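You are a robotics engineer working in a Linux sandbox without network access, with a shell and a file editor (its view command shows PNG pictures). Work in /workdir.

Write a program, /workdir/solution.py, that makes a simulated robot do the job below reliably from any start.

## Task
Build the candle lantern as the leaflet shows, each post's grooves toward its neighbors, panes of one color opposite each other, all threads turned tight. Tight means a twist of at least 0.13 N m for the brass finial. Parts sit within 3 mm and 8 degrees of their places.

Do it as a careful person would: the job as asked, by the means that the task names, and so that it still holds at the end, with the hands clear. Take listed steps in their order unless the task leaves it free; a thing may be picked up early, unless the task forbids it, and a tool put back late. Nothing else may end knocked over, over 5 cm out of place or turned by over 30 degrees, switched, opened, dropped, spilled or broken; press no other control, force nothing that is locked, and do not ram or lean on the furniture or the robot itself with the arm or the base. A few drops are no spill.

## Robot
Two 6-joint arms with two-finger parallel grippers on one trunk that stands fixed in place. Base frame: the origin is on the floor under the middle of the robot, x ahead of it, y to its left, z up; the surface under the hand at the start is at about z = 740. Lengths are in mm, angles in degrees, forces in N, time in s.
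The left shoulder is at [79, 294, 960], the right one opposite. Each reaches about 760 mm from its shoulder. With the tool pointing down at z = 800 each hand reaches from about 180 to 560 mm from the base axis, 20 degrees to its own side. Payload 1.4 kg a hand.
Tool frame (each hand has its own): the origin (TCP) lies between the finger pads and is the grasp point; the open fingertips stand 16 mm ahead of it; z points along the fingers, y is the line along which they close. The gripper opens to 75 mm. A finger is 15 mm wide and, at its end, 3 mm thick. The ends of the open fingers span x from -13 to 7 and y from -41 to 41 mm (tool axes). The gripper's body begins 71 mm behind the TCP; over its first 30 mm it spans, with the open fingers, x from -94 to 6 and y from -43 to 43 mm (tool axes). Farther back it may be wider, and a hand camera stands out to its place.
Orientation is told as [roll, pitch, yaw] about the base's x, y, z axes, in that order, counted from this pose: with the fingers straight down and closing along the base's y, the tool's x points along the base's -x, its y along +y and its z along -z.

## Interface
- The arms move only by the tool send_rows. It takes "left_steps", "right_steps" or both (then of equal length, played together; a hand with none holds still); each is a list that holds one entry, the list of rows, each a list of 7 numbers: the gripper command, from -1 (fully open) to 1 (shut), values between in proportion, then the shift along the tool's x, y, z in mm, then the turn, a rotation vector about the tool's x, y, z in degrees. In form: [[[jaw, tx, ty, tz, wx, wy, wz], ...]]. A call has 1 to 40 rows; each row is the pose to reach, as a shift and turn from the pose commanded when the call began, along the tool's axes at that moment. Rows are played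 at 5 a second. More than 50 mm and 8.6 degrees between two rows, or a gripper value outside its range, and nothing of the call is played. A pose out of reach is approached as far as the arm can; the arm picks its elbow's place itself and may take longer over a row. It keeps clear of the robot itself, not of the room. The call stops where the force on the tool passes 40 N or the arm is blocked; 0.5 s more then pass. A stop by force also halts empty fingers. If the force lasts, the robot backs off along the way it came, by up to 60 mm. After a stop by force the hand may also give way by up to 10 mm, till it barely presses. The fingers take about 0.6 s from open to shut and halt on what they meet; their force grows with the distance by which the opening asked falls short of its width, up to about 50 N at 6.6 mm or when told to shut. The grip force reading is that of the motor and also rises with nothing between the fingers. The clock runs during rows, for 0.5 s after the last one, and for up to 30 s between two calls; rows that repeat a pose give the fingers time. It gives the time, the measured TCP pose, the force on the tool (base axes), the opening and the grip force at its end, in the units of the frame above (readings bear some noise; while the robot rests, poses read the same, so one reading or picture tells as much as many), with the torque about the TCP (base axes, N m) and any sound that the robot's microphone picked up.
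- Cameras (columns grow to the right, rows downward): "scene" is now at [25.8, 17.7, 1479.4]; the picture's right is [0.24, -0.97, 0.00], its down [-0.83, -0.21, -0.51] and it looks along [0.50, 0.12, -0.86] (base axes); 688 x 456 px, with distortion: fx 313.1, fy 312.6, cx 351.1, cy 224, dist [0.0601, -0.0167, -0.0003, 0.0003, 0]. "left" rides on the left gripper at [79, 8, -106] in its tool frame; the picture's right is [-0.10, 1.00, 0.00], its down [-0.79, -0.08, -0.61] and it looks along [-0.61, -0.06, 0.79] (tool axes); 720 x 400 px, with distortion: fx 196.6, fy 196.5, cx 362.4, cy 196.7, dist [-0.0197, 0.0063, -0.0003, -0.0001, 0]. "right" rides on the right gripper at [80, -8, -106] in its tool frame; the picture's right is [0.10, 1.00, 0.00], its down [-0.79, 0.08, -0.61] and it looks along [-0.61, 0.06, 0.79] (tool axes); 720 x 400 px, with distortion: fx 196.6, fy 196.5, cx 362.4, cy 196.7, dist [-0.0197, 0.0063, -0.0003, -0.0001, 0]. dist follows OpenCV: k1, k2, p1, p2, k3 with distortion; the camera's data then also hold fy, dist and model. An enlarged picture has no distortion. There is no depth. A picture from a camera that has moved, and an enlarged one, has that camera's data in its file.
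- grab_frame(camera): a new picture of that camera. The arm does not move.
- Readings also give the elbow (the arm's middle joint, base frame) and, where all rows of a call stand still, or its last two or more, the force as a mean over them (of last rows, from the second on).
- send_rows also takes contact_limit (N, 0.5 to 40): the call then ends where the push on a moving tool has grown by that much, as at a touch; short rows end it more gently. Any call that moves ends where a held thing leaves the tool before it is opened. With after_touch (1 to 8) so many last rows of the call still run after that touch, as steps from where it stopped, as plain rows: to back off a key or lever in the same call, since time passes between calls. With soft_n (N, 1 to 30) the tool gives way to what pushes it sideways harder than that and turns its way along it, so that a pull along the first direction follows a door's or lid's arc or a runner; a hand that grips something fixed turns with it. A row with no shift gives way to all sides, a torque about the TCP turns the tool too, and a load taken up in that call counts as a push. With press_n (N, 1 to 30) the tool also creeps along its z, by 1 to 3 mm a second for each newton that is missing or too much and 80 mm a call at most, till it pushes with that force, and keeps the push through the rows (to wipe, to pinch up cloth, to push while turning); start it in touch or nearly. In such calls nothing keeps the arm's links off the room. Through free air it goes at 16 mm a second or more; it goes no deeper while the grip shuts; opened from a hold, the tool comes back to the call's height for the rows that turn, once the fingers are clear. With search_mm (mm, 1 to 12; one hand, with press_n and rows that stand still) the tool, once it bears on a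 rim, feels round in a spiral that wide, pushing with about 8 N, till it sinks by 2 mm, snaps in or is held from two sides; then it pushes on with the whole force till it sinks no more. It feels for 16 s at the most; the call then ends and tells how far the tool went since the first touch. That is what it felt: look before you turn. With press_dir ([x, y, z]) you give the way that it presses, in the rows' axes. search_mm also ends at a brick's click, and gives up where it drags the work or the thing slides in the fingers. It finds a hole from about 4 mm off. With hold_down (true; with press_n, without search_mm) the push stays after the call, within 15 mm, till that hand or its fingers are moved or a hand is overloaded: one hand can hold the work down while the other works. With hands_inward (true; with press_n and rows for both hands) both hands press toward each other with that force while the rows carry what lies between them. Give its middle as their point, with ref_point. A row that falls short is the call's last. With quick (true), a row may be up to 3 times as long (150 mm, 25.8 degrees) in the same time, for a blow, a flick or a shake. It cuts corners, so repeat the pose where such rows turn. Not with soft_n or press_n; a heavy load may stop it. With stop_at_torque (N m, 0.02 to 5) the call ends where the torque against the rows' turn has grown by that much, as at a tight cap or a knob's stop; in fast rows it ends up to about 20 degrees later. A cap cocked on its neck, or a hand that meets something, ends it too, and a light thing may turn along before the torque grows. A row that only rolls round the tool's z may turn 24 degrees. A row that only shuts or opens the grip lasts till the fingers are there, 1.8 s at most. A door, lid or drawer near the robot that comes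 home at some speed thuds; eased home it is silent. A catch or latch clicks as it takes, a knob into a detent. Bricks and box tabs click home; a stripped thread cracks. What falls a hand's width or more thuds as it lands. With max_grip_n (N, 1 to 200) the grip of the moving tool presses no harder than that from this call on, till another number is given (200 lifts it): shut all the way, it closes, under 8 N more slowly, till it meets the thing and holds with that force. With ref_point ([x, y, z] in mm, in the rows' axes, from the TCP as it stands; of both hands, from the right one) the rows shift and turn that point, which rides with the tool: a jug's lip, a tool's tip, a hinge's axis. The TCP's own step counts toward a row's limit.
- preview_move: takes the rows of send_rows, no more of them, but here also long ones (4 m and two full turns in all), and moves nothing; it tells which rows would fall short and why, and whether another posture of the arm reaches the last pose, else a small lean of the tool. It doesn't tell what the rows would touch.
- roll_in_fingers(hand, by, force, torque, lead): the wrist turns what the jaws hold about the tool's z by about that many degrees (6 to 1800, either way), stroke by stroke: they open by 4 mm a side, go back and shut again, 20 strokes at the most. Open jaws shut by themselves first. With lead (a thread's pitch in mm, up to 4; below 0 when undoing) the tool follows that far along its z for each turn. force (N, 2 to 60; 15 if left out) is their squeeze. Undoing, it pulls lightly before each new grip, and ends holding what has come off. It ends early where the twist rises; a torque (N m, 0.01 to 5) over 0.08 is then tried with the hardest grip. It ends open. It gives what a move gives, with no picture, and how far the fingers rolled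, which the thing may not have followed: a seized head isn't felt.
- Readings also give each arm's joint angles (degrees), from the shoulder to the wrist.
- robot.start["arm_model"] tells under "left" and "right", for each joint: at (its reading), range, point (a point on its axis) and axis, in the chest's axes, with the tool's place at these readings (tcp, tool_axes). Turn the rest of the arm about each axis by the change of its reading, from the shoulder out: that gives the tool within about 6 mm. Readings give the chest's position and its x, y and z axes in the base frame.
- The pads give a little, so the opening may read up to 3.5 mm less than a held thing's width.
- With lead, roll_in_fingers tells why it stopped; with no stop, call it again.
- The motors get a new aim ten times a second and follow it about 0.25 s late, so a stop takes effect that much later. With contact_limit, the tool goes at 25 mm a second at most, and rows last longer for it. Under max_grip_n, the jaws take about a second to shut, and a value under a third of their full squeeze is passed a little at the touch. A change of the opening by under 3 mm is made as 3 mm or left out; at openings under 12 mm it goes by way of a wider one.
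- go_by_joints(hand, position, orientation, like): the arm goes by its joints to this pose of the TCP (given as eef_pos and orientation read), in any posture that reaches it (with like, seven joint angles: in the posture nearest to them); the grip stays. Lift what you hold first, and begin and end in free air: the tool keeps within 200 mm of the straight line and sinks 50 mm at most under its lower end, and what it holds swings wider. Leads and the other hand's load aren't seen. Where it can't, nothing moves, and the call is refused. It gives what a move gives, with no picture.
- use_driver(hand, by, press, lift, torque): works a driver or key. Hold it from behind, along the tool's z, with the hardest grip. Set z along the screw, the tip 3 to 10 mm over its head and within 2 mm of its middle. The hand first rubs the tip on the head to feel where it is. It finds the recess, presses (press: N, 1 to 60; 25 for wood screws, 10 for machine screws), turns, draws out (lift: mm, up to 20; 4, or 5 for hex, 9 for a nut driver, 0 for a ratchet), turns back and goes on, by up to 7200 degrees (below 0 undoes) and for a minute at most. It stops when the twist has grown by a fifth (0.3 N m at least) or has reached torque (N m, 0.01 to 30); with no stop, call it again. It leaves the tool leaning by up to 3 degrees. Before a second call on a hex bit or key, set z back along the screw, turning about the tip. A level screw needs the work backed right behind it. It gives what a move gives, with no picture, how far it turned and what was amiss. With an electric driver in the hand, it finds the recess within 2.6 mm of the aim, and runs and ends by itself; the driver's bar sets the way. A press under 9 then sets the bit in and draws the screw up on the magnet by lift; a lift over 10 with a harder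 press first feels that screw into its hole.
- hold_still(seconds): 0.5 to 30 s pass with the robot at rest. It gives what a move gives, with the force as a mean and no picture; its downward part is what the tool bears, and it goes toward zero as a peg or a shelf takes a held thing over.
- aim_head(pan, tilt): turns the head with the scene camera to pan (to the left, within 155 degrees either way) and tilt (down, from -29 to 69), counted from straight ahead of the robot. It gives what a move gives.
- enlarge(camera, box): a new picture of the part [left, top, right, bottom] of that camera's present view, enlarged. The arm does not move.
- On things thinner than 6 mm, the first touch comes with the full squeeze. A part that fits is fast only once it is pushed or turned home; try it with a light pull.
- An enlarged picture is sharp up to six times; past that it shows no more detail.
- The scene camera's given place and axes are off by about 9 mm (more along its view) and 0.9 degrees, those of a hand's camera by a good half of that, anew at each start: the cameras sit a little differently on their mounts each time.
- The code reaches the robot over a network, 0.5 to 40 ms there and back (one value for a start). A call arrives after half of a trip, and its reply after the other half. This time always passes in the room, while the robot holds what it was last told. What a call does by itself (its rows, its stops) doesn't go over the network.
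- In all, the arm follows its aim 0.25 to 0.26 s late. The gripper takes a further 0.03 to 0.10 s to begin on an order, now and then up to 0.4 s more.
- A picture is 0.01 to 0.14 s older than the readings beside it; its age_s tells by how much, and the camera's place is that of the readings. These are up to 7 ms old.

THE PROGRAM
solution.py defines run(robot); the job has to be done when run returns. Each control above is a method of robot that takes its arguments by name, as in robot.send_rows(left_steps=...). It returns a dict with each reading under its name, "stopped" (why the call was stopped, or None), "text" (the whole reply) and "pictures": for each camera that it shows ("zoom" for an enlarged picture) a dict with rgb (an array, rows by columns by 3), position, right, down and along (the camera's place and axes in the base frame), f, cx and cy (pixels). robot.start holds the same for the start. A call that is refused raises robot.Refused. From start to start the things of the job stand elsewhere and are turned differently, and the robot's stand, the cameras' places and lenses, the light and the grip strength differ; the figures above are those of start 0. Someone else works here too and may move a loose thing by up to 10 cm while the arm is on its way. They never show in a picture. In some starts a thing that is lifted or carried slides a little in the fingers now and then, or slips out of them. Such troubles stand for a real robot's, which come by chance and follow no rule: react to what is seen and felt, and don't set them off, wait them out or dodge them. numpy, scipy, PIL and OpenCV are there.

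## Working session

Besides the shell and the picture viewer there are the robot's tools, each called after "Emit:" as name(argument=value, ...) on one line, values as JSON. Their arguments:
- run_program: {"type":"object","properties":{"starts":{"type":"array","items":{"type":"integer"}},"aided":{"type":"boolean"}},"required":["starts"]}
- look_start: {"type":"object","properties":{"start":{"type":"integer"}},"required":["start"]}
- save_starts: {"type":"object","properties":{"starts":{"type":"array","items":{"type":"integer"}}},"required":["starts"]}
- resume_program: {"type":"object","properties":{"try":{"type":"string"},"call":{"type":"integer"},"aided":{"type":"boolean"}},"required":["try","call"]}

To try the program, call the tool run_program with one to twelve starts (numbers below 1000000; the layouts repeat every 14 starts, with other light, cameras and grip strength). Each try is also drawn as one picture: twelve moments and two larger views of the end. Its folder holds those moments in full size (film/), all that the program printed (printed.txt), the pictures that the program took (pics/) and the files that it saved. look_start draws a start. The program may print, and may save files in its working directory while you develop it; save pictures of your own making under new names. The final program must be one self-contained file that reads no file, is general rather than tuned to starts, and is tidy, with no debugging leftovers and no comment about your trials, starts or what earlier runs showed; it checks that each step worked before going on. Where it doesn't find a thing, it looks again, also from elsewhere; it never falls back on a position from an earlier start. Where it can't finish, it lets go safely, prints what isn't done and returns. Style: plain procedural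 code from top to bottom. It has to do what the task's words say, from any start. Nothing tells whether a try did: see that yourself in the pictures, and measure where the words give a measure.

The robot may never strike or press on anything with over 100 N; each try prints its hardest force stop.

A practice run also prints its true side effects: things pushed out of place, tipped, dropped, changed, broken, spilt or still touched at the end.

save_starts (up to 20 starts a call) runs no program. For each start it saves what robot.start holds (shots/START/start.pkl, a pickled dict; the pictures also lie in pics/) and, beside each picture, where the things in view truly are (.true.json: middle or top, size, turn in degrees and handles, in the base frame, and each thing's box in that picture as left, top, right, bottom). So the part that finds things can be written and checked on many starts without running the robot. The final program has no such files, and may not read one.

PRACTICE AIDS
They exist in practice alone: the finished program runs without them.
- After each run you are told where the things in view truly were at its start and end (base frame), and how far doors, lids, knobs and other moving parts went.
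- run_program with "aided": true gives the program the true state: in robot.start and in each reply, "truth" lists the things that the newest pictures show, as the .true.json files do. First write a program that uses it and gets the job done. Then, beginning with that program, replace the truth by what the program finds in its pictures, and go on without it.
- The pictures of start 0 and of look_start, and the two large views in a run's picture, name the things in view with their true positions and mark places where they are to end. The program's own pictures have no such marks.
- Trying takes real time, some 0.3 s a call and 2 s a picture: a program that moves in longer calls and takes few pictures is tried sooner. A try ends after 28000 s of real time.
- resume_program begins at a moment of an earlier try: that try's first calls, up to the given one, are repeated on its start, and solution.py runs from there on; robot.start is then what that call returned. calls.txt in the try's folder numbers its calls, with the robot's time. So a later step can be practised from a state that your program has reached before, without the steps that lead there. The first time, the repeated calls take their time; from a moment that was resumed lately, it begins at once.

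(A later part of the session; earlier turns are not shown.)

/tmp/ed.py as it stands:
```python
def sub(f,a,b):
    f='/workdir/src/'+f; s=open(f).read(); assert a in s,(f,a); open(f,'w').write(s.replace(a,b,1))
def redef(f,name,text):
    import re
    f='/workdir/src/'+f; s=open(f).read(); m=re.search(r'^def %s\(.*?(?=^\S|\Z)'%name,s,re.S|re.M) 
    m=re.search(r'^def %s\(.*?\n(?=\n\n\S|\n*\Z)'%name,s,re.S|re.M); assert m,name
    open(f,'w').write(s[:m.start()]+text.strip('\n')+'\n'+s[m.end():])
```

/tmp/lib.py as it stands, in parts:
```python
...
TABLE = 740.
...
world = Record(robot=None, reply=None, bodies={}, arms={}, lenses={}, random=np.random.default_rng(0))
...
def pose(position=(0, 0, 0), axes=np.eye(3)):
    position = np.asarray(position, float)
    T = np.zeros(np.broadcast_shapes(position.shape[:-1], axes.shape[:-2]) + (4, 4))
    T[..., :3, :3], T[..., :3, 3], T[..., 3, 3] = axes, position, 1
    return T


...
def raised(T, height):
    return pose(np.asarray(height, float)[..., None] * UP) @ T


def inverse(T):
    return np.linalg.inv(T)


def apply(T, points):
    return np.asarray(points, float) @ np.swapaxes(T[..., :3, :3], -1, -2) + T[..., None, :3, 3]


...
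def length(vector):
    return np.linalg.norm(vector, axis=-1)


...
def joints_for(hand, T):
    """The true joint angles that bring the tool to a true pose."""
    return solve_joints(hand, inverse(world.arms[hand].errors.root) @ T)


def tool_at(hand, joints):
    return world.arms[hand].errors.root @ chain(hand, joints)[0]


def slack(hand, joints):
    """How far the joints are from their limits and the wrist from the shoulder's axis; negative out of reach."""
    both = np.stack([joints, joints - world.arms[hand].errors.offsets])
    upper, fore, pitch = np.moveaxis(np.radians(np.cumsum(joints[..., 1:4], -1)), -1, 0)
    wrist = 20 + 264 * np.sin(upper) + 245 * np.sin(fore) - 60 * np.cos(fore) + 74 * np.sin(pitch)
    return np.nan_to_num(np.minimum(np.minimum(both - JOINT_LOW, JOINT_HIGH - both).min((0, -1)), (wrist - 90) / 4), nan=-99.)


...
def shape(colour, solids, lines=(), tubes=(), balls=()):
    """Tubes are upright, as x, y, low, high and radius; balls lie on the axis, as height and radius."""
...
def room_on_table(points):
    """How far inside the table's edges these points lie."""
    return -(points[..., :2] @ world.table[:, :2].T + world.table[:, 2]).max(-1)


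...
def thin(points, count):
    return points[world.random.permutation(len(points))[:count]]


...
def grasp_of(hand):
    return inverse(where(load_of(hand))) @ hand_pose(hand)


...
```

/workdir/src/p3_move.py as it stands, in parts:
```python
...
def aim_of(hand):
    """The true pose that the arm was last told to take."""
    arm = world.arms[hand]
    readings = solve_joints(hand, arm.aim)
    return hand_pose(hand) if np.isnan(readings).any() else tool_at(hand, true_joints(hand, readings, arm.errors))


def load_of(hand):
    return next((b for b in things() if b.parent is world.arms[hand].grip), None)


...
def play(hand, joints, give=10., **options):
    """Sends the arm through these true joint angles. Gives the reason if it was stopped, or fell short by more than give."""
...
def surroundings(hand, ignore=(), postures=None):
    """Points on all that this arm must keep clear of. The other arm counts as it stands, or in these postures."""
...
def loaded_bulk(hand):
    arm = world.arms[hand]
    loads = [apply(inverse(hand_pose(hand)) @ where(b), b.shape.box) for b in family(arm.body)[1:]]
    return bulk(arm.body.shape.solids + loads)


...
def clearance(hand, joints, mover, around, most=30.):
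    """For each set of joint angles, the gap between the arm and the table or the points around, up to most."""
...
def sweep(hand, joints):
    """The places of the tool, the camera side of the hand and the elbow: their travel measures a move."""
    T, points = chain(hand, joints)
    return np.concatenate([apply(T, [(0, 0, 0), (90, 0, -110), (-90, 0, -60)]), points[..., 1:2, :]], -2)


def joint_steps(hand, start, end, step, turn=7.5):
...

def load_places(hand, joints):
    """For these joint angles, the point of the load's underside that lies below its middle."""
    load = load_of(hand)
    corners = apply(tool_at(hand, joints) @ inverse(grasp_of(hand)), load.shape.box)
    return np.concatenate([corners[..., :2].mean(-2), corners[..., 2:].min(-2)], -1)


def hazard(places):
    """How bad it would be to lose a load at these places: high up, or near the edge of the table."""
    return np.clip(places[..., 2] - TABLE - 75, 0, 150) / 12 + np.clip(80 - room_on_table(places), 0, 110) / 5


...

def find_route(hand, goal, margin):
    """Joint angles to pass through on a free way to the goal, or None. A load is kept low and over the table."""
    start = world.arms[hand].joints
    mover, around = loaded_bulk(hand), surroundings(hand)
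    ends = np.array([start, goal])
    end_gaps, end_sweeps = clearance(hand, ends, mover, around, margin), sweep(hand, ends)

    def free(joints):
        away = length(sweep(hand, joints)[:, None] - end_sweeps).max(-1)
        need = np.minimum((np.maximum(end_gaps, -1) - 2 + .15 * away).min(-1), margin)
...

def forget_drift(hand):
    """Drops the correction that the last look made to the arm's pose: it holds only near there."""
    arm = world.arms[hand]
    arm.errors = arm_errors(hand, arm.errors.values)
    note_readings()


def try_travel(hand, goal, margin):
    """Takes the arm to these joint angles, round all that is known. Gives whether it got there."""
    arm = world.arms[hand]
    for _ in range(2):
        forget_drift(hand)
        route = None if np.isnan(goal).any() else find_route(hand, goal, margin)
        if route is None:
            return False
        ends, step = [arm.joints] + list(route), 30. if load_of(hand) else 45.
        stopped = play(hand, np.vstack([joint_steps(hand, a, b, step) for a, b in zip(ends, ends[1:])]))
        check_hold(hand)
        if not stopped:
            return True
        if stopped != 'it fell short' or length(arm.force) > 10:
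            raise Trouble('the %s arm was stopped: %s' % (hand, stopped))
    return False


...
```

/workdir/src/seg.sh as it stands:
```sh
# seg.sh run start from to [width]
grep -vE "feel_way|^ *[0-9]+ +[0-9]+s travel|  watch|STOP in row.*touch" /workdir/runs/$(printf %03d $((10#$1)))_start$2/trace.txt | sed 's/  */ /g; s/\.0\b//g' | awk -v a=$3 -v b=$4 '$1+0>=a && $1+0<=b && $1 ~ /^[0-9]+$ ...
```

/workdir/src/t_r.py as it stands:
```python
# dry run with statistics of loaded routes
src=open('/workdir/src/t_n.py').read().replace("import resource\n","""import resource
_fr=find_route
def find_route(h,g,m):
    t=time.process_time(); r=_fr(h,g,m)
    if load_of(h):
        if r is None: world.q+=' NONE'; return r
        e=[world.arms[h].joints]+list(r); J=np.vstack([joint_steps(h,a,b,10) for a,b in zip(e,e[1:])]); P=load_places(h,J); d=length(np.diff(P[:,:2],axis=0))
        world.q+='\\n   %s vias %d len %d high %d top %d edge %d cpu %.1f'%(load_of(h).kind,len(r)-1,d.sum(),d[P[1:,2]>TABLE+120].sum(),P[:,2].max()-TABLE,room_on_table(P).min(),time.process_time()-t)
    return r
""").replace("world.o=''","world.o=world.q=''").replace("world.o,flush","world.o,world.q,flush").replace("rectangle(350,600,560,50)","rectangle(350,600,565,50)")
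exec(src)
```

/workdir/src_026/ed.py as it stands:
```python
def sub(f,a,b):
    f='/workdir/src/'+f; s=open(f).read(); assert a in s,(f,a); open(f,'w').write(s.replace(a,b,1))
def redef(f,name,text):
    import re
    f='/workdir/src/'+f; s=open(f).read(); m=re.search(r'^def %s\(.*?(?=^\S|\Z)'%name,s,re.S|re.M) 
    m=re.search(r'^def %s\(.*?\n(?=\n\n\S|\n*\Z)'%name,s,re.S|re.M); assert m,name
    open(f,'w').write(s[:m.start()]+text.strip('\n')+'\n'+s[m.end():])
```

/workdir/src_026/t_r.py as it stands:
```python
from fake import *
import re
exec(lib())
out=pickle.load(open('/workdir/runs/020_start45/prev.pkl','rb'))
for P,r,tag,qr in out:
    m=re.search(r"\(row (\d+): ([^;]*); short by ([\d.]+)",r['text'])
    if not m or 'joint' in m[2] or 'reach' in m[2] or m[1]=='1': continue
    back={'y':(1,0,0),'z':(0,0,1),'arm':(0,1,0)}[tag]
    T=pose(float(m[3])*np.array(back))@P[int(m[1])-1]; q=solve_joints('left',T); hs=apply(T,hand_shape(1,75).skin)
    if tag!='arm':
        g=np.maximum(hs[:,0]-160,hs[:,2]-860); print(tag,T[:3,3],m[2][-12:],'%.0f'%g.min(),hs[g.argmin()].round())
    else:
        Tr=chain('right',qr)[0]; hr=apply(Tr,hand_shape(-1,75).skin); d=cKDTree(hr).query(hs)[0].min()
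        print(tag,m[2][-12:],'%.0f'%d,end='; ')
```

```bash
cd /workdir/src; python3 - <<'E'
from ed import *
s=open('p3_move.py').read()
a=s.index('def load_places'); b=s.index('def forget_drift')
s=s[:a]+'''def hazard(hand, ways):
    """A cost for carrying the load through joint angles. It grows where that would fall far, or off the table, if it slipped."""
    shares = np.linspace(0, 1, 6)[:, None]
    joints = ways[..., :-1, None, :] * (1 - shares) + ways[..., 1:, None, :] * shares
    corners = apply(tool_at(hand, joints) @ inverse(grasp_of(hand)), load_of(hand).shape.box)
    middles, heights = corners.mean(-2), corners[..., 2].min(-1) - TABLE
    risks = 1 + np.maximum(heights - 75, 0) / 15 + np.maximum(70 - heights, 0) / 40 + np.maximum(80 - room_on_table(middles), 0) / 5
    steps = length(np.diff(middles, axis=-2)) + np.abs(np.diff(joints, axis=-2)).max(-1)
    return (steps * (risks[..., 1:] + risks[..., :-1])).sum((-1, -2))


def lessen_hazard(hand, way, passable):
    """Bends a free way, point by point, so that the load stays low and over the table."""
    while len(way) < 6:
        k = length(np.diff(sweep(hand, way), axis=0)).max(-1).argmax()
        way = np.insert(way, k + 1, (way[k] + way[k + 1]) / 2, 0)
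    for reach in (70, 50, 35, 25, 15):
        for k in range(1, len(way) - 1):
            bends = np.repeat(way[None, k - 1:k + 2], 80, 0)
            bends[1:, 1] += world.random.uniform(0, 1, (79, 1)) ** 2 * (way[world.random.choice((k - 1, k + 1), 79)] - way[k])
            bends[1:, 1] = joints_for(hand, pose(world.random.normal(0, (reach / 2, reach / 2, reach), (79, 3))) @ tool_at(hand, bends[1:, 1]))
            gains = hazard(hand, bends[0]) - hazard(hand, bends)
            better = np.flatnonzero((slack(hand, bends[:, 1]) > 4) & (gains > 5))
            for before, bend, after in thin(bends[better[np.argsort(-gains[better])]], 5):
                if passable(bend, after) and passable(before, bend):
                    way[k] = bend
                    break
    return way


def find_route(hand, goal, margin):
    """Joint angles to pass through on a free way to the goal, or None."""
    start = world.arms[hand].joints
    mover, around = loaded_bulk(hand), surroundings(hand)
    ends = np.array([start, goal])
    end_gaps, end_sweeps = clearance(hand, ends, mover, around, margin), sweep(hand, ends)

    def free(joints):
        away = length(sweep(hand, joints)[:, None] - end_sweeps).max(-1)
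        need = np.minimum((np.maximum(end_gaps, -1) - 2 + .15 * away).min(-1), margin)
        return clearance(hand, joints, mover, around, margin) >= need - 1e-6

    def passable(a, b):
        steps = joint_steps(hand, a, b, 14.)
        return all(free(steps[k::4]).all() for k in range(min(4, len(steps))))

    way = ends if passable(start, goal) else detour(hand, ends, free, passable)
    return lessen_hazard(hand, way, passable) if way is not None and load_of(hand) else way


'''+s[b:]
s=s.replace('''def find_route(hand, goal, margin):
    """Joint angles to pass through on a free way to the goal, or None."""''','''def detour(hand, ends, free, passable):
    """The shortest passable way between two sets of joint angles through random ones, or None."""
    for spread in (12, 25, 40):
        share = np.clip(world.random.uniform(-.3, 1.3, (90, 1)), 0, 1)
        vias = ends[0] + (ends[1] - ends[0]) * share + world.random.normal((0, -1, 0, 0, 0, 0), .7, (90, 6)) * spread
        vias = np.vstack([vias, *joints_for(hand, raised(tool_at(hand, ends), spread * np.array([[1], [3]])))])
        vias = vias[slack(hand, vias) > 2]
        nodes = np.vstack([ends, vias[free(vias)]])
        places = sweep(hand, nodes)
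        cost = length(places[:, None] - places).max(-1) + np.abs(nodes[:, None] - nodes).max(-1) + 20
        cost[0, 1] = cost[1, 0] = np.inf
        checked = set()
        for _ in range(60):
            distance, before = dijkstra(cost, indices=1, return_predecessors=True)
            if np.isinf(distance[0]):
                break
            way = [0]
            while way[-1] != 1:
                way.append(before[way[-1]])
            for a, b in zip(way, way[1:]):
                if (a, b) not in checked and not passable(nodes[a], nodes[b]):
                    cost[a, b] = cost[b, a] = np.inf
                    break
                checked.add((a, b))
            else:
                return nodes[way]
    return None


def find_route(hand, goal, margin):
    """The joint angles at the corners of a free way to the goal, or None."""''')
s=s.replace('''        ends, step = [arm.joints] + list(route), 30. if load_of(hand) else 45.
        stopped = play(hand, np.vstack([joint_steps(hand, a, b, step) for a, b in zip(ends, ends[1:])]))''','''        step = 30. if load_of(hand) else 45.
        stopped = play(hand, np.vstack([joint_steps(hand, a, b, step) for a, b in zip(route, route[1:])]))''')
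s=s.replace('''    arm = world.arms[hand]
    for _ in range(2):
        forget_drift(hand)''','''    for _ in range(2):
        forget_drift(hand)''').replace("if stopped != 'it fell short' or length(arm.force) > 10","if stopped != 'it fell short' or length(world.arms[hand].force) > 10")
open('p3_move.py','w').write(s)
s=open('t_r.py').read()
s=s.replace("e=[world.arms[h].joints]+list(r)","e=r").replace("P=load_places(h,J);","C=apply(tool_at(h,J)@inverse(grasp_of(h)),load_of(h).shape.box); P=np.column_stack([C.mean(1)[:,:2],C[...,2].min(1)]);").replace("len(r)-1","sum(len(joint_steps(h,a,b,30)) for a,b in zip(e,e[1:]))").replace("vias %d","rows %d")
open('t_r.py','w').write(s)
E
grep -n "def thin" -A4 p*.py; grep -n "find_route" p*.py; export OMP_NUM_THREADS=1; (python3 t_r.py 7 > /tmp/r7.txt 2>&1 &) ; python3 t_r.py 5 2>&1 | tail -17; sleep 5; tail -16 /tmp/r7.txt
```

```text
p2_shapes.py:220:def things(*kinds):
p2_shapes.py-221-    return [b for b in world.bodies.values() if b.kind in (kinds or SHAPES)]
p2_shapes.py-222-
p2_shapes.py-223-
p2_shapes.py-224-def spot(body):
--
p4_see.py:263:def thin(points, count):
p4_see.py-264-    return points[world.random.permutation(len(points))[:count]]
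p4_see.py-265-
p4_see.py-266-
p4_see.py-267-def template(picture, bodies, count=250):
p3_move.py:245:def find_route(hand, goal, margin):
p3_move.py:276:        route = None if np.isnan(goal).any() else find_route(hand, goal, margin)
   frame rows 20 len 398 high 0 top 74 edge 119 cpu 0.3
   base rows 12 len 277 high 0 top 76 edge 84 cpu 0.3
   cup rows 20 len 341 high 172 top 222 edge 85 cpu 0.5
   candle rows 23 len 425 high 129 top 178 edge 75 cpu 0.4
   post rows 16 len 297 high 109 top 183 edge 35 cpu 0.4
   post rows 20 len 259 high 172 top 184 edge 35 cpu 0.4
   post rows 18 len 223 high 55 top 175 edge 135 cpu 0.3
   post rows 15 len 234 high 65 top 181 edge 135 cpu 0.4
   pink pane rows 27 len 528 high 175 top 195 edge 34 cpu 1.0
   pink pane rows 26 len 507 high 112 top 188 edge 135 cpu 1.0
   teal pane rows 21 len 454 high 99 top 179 edge 85 cpu 0.5
   teal pane rows 26 len 567 high 174 top 172 edge 85 cpu 0.4
   frame rows 25 len 422 high 194 top 195 edge 85 cpu 0.4
   finial rows 16 len 263 high 112 top 193 edge 135 cpu 0.3
   finial rows 17 len 310 high 244 top 193 edge 34 cpu 0.4
   finial rows 9 len 84 high 69 top 193 edge 97 cpu 0.3
   finial rows 20 len 307 high 243 top 222 edge 34 cpu 1.1
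   frame rows 16 len 314 high 0 top 75 edge 119 cpu 0.3
   base rows 12 len 269 high 0 top 75 edge 115 cpu 0.1
   cup rows 13 len 160 high 115 top 181 edge 115 cpu 0.6
   candle rows 17 len 296 high 119 top 189 edge 93 cpu 0.4
   post rows 19 len 305 high 74 top 186 edge 64 cpu 0.4
   post rows 17 len 372 high 108 top 178 edge 64 cpu 0.8
   post rows 21 len 231 high 63 top 178 edge 164 cpu 0.4
   post rows 16 len 178 high 88 top 187 edge 165 cpu 0.3
   pink pane rows 28 len 435 high 120 top 183 edge 64 cpu 0.7
   pink pane rows 28 len 444 high 163 top 175 edge 110 cpu 0.7
   teal pane rows 19 len 375 high 68 top 174 edge 114 cpu 0.5
   teal pane rows 24 len 565 high 158 top 190 edge 114 cpu 0.5
   frame rows 26 len 406 high 196 top 181 edge 114 cpu 0.6
   finial rows 18 len 276 high 85 top 193 edge 165 cpu 0.3
   finial rows 17 len 353 high 238 top 193 edge 64 cpu 0.7
   finial rows 20 len 431 high 345 top 200 edge 65 cpu 0.7
```

```bash
cd /workdir/src; python3 - <<'E'
from ed import *
sub('p3_move.py',"thin(bends[better[np.argsort(-gains[better])]], 5):","bends[better[np.argsort(-gains[better])]][::len(better) // 5 + 1]:")
E
sed -n 165,251p p2_shapes.py; sh seg.sh 50 118 357 470 | grep -v "likeliest" | head -24;  sh seg.sh 50 118 640 724 | head -40
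```

```text
    solids.append(prism(rectangle(50, opening / 2 + 1, -44), -71, -61))
    return shape('grey', solids)


SHAPES = {
    'base': base_shape(),
    'frame': frame_shape(),
    'post': post_shape(),
    'holder': block_shape('pine', [(rectangle(100, 28), 0, HOLDER_TOP)]),
    'rack': rack_shape(),
    'leaflet': leaflet_shape(),
    'pink pane': block_shape('pink', [(rectangle(44.5, 2.5), 0, PANE_HEIGHT)]),
    'teal pane': block_shape('teal', [(rectangle(44.5, 2.5), 0, PANE_HEIGHT)]),
    'cup': shape('brass', [], ring(24.7, .3) + ring(24.7, 18) + ring(22.4, 18), [(0, 0, 0, 18, 24.8)]),
    'candle': shape('ivory', [], ring(19.8, .3) + ring(19.7, 67.7), [(0, 0, 0, 68, 20)]),
    'finial': shape('brass', [], ring(10.6, .2) + ring(10.6, 12), [(0, 0, 0, 12, 10.7)], [(18.9, 6.3)]),
}
TOP_GRID = np.stack(np.meshgrid(*[np.linspace(-16, 16, 65)] * 2, POST_HEIGHT + .5, indexing='ij'), -1)[:, :, 0]


# ---------------------------------------------------------------- the model of the table
# A body lies at the pose "local" in its parent: on the table, in a holder, in the lantern or in a hand.

NOWHERE = pose((0, 0, -1e4))


def add_body(name, kind, local, parent=None):
    world.bodies[name] = Record(name=name, kind=kind, shape=SHAPES.get(kind), local=local, parent=parent,
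                                last=None, hints=[], fallen=False, dropped=False, tight=False)
    return world.bodies[name]


def where(body):
    return body.local if body.parent is None else where(body.parent) @ body.local


def put(body, T):
    body.local = T if body.parent is None else inverse(where(body.parent)) @ T


def attach(body, parent):
    T = where(body)
    body.parent = parent
    put(body, T)


def lineage(body):
    return [] if body is None else [body] + lineage(body.parent)


def family(root):
    """A body with all that it carries."""
    return [b for b in world.bodies.values() if b.shape and any(a is root for a in lineage(b))]


def things(*kinds):
    return [b for b in world.bodies.values() if b.kind in (kinds or SHAPES)]


def spot(body):
    return where(body)[:3, 3]


def found(body):
    return spot(body)[2] > 0


def lose(body):
    """Notes that a body has to be looked for."""
    if found(body):
        body.last, body.hints = where(body), []
    body.parent, body.local, body.fallen, body.tight = None, NOWHERE, False, False


def skin_points(bodies):
    return np.vstack([apply(where(b), b.shape.skin) for b in bodies] + [np.zeros((0, 3))])


def standing_but(ignore):
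    return [b for b in standing() if not any(b is i for i in ignore)]


def standing():
    """The things that are known to be on the table or on each other."""
    return [b for b in things() if found(b) and lineage(b)[-1].kind != 'hand']


 357 509s recognise post 2 True [ 532.7 -458.5 802. ] lean 0 None score 0.69 TRUE []
 357 509s carry post 3 right tilt 25 cost 0.8 to [ 50. 50. 15. 0. 0. 180.] real 552
 364 528s look r n2 holder 0.87/496 post 3 0.74/536 drift 0.9/0.2 off 1 at [ 74.7 0.9 11.5 -0.2 -0. -11.4]
 369 535s take width 19.4
 374 538s draw_out [1.66, 1.24]
 382 552s look r n3 post 3 0.93/508 base 0.87/782 drift 0.7/0.1 off 0.5 slide [ 0.4 -0.6 -0.9 -0.2 -155.6 0.4] miss [ 1.2 -1.9 156.2 -0.3 0.4 -0.1]
 388 555s look r n3 post 3 0.91/509 base 0.87/758 drift 1.4/0.1 off 0.4 slide [ 0.2 -0.1 -0.2 -0. -155.4 -0.2] miss [ -0.5 -1.1 148.2 -0.2 0.3 0.2]
 394 558s look r n3 post 3 0.92/512 base 0.87/758 drift 1.6/0.1 off 0.2 slide [ -0. -0. -0. -0.1 -155.3 0. ] miss [ -0.5 -0.3 148.7 -0.1 0.3 0.2]
 396 560s DROP post 3 [277.2 -56.1 900.3]
 399 564s carry TROUBLE the post 3 slipped out of the fingers
 399 564s regroup None 
 417 577s find_lost scene [('post 3', [])]
 425 598s recognise post 3 False TRUE []
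 432 606s recognise post 3 False TRUE []
 439 616s recognise post 3 False TRUE []
 446 627s recognise post 3 False TRUE []
 450 640s recognise post 3 False TRUE []
 450 640s seek_from_above ['post 3']
 458 660s find_lost left [('post 3', [])]
 466 676s recognise post 3 False TRUE []
 644 1031s likeliest post 3 3 [0.17, 0.16, 0.1, 0.07] [ 554. -523. 768. 102.] [ 566. -530. 775. 69.] [ 581. -513. 751. 89.]
 644 1031s recognise post 3 False TRUE []
 651 1042s likeliest post 3 3 [0.21, 0.19, 0.16, 0.15] [ 484. -514. 767. 77.] [ 452. -527. 784. 59.] [ 465. -516. 771. 74.]
 651 1042s recognise post 3 False TRUE []
 655 1052s likeliest post 3 2 [0.6, 0.51, 0.48, 0.43] [279. -68. 822. 3.] [285. -84. 803. 167.] [282. -74. 823. 173.]
 655 1052s recognise post 3 True [280.1 -70.9 822.1] lean 4 fallen None score 0.45 TRUE []
 657 1065s carry post 3 left tilt 20 cost 1.8 to [480. 184. 740. 0. 0. -6.7] real 1131
 662 1074s look l n2 post 3 0.51/796 drift 0.4/0 off 0.7 at [285.1 -58.3 759. -1.8 -7.4 1.9]
 667 1083s take width 19.7
 681 1113s likeliest post 3 3 [0.91, 0.9, 0.5, 0.47] [473. 176. 802. 0.] [472. 176. 802. 180.] [474. 141. 784. 56.]
 681 1113s recognise post 3 True [472.4 176. 802. ] lean 0 None score 0.90 TRUE []
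 681 1113s carry post 3 left tilt 25 cost 0.8 to [ 50. -50. 15. 0. 0. 90.] real 1186
 687 1130s look l n2 post 3 0.92/661 drift 0.8/0.1 off 0.6 at [473.1 176.4 740. 0. -0. -5. ]
 692 1136s take width 19.4
 700 1150s look TROUBLE the base is not where it was
 700 1150s carry TROUBLE the base is not where it was
 700 1150s regroup base 
 718 1168s find_lost scene [('base', [])]
 721 1168s find base [ 0. 0. -10000.] 0.08
 721 1168s seek_from_above ['base']
```

```bash
cd /workdir/src; for f in t_*.py; do echo "$f: $(head -1 $f | cut -c1-110)"; done; sh seg.sh 50 118 417 450 | grep "likeliest"; grep -n "def as_picture" -A14 p4_see.py
```

```text
t_a.py: from fake import *
t_b.py: from fake import *
t_c.py: from fake import *
t_c2.py: from fake import *
t_c3.py: from fake import *
t_d.py: from fake import *
t_e.py: from fake import *
t_f.py: from fake import *
t_g.py: from fake import *
t_gh.py: from fake import *
t_gq.py: from fake import *
t_gr.py: from fake import *
t_gs.py: from fake import *
t_h.py: from fake import *
t_i.py: from t_h import *
t_ins.py: import sys,re,glob,collections
t_j.py: from t_h import *
t_k.py: from t_h import *
t_l.py: from fake import *
t_m.py: # feasibility of sites
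t_n.py: # dry run of the planning on all layouts with a kinematic robot and perfect sight
t_o.py: from fake import *
t_p.py: # show logged looks: t_p.py run start call [call...]
t_q.py: from t_p import *
t_r.py: # dry run with statistics of loaded routes
t_s.py: from fake import *
t_t.py: from fake import *
t_u.py: from fake import *
t_v.py: from fake import *
t_w.py: import glob, sys
t_x.py: # flat panes at random places, ideal pushes with noise
t_y.py: from fake import *
t_z.py: from fake import *
 417 577s likeliest post 3 1 [0.51, 0.5, 0.49, 0.48, 0.48, 0.46, 0.44, 0.43] [ 520. -503. 759. 98.] [ 535. -519. 761. 100.] [ 534. -526. 767. 106.]
 425 598s likeliest post 3 3 [0.28, 0.2, 0.16, 0.16] [ 563. -516. 768. 76.] [ 546. -506. 754. 90.] [ 583. -524. 766. 75.]
 432 606s likeliest post 3 3 [0.15, 0.15, 0.15, 0.14] [ 518. -511. 761. 96.] [ 560. -512. 763. 100.] [ 536. -531. 787. 124.]
 439 616s likeliest post 3 3 [0.17, 0.1, 0.09, 0.04] [ 415. -520. 764. 80.] [ 392. -520. 765. 101.] [ 485. -522. 758. 94.]
 446 627s likeliest post 3 3 [0.15, 0.09, 0.09, 0.06] [ 547. -517. 777. 113.] [ 520. -506. 759. 95.] [ 569. -529. 795. 42.]
 450 640s likeliest post 3 2 [0.47, 0.44, 0.2, 0.13] [275. -58. 825. 0.] [275. -59. 824. 176.] [277. -41. 817. 146.]
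47:def as_picture(camera, data):
48-    return Record(camera=world.bodies[camera], rgb=data['rgb'], f=data['f'], centre=np.array([data['cx'], data['cy']]),
49-                  smooth=cv2.GaussianBlur(data['rgb'].astype(np.float32), (0, 0), .7), size=np.array(data['rgb'].shape[1::-1]),
50-                  maps={})
51-
52-
53-def corners_of(bodies):
54-    return np.vstack([apply(where(b), b.shape.box) for b in bodies])
55-
56-
57-def project(picture, seen):
58-    return seen[..., :2] / np.maximum(seen[..., 2:], 1.) * picture.f + picture.centre
59-
60-
61-def inside(picture, seen, border=3):
```

```bash
cd /workdir/src; ls; wc -l p*.py x_dev.py
```

```text
e_drop.py
e_lever.py
e_pane0.py
e_pane1.py
e_pane2.py
e_pane3.py
e_pane4.py
e_prev.py
e_rack.py
e_settle.py
e_survey.py
e_turn.py
ed.py
fake.py
last.sh
mk.sh
old_pane.txt
p1_kin.py
p2_shapes.py
p3_move.py
p4_see.py
p5_find.py
p6_cal.py
p6z_hunt.py
p7_plan.py
p8_act.py
p8x_push.py
p8y_pane.py
p8z_turn.py
p9_job.py
plan_view.py
rs.sh
seg.sh
sv.py
t_a.py
t_b.py
t_c.py
t_c2.py
t_c3.py
t_d.py
t_e.py
t_f.py
t_g.py
t_gh.py
t_gq.py
t_gr.py
t_gs.py
t_h.py
t_i.py
t_ins.py
t_j.py
t_k.py
t_l.py
t_m.py
t_n.py
t_o.py
t_p.py
t_q.py
t_r.py
t_s.py
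t_t.py
t_u.py
t_v.py
t_w.py
t_x.py
t_y.py
t_z.py
tr.sh
x_dev.py
   229 p1_kin.py
   251 p2_shapes.py
   328 p3_move.py
   319 p4_see.py
   267 p5_find.py
    92 p6_cal.py
   304 p6z_hunt.py
   203 p7_plan.py
   312 p8_act.py
    99 p8x_push.py
   168 p8y_pane.py
    90 p8z_turn.py
   304 p9_job.py
     7 plan_view.py
   141 x_dev.py
  3114 total
```

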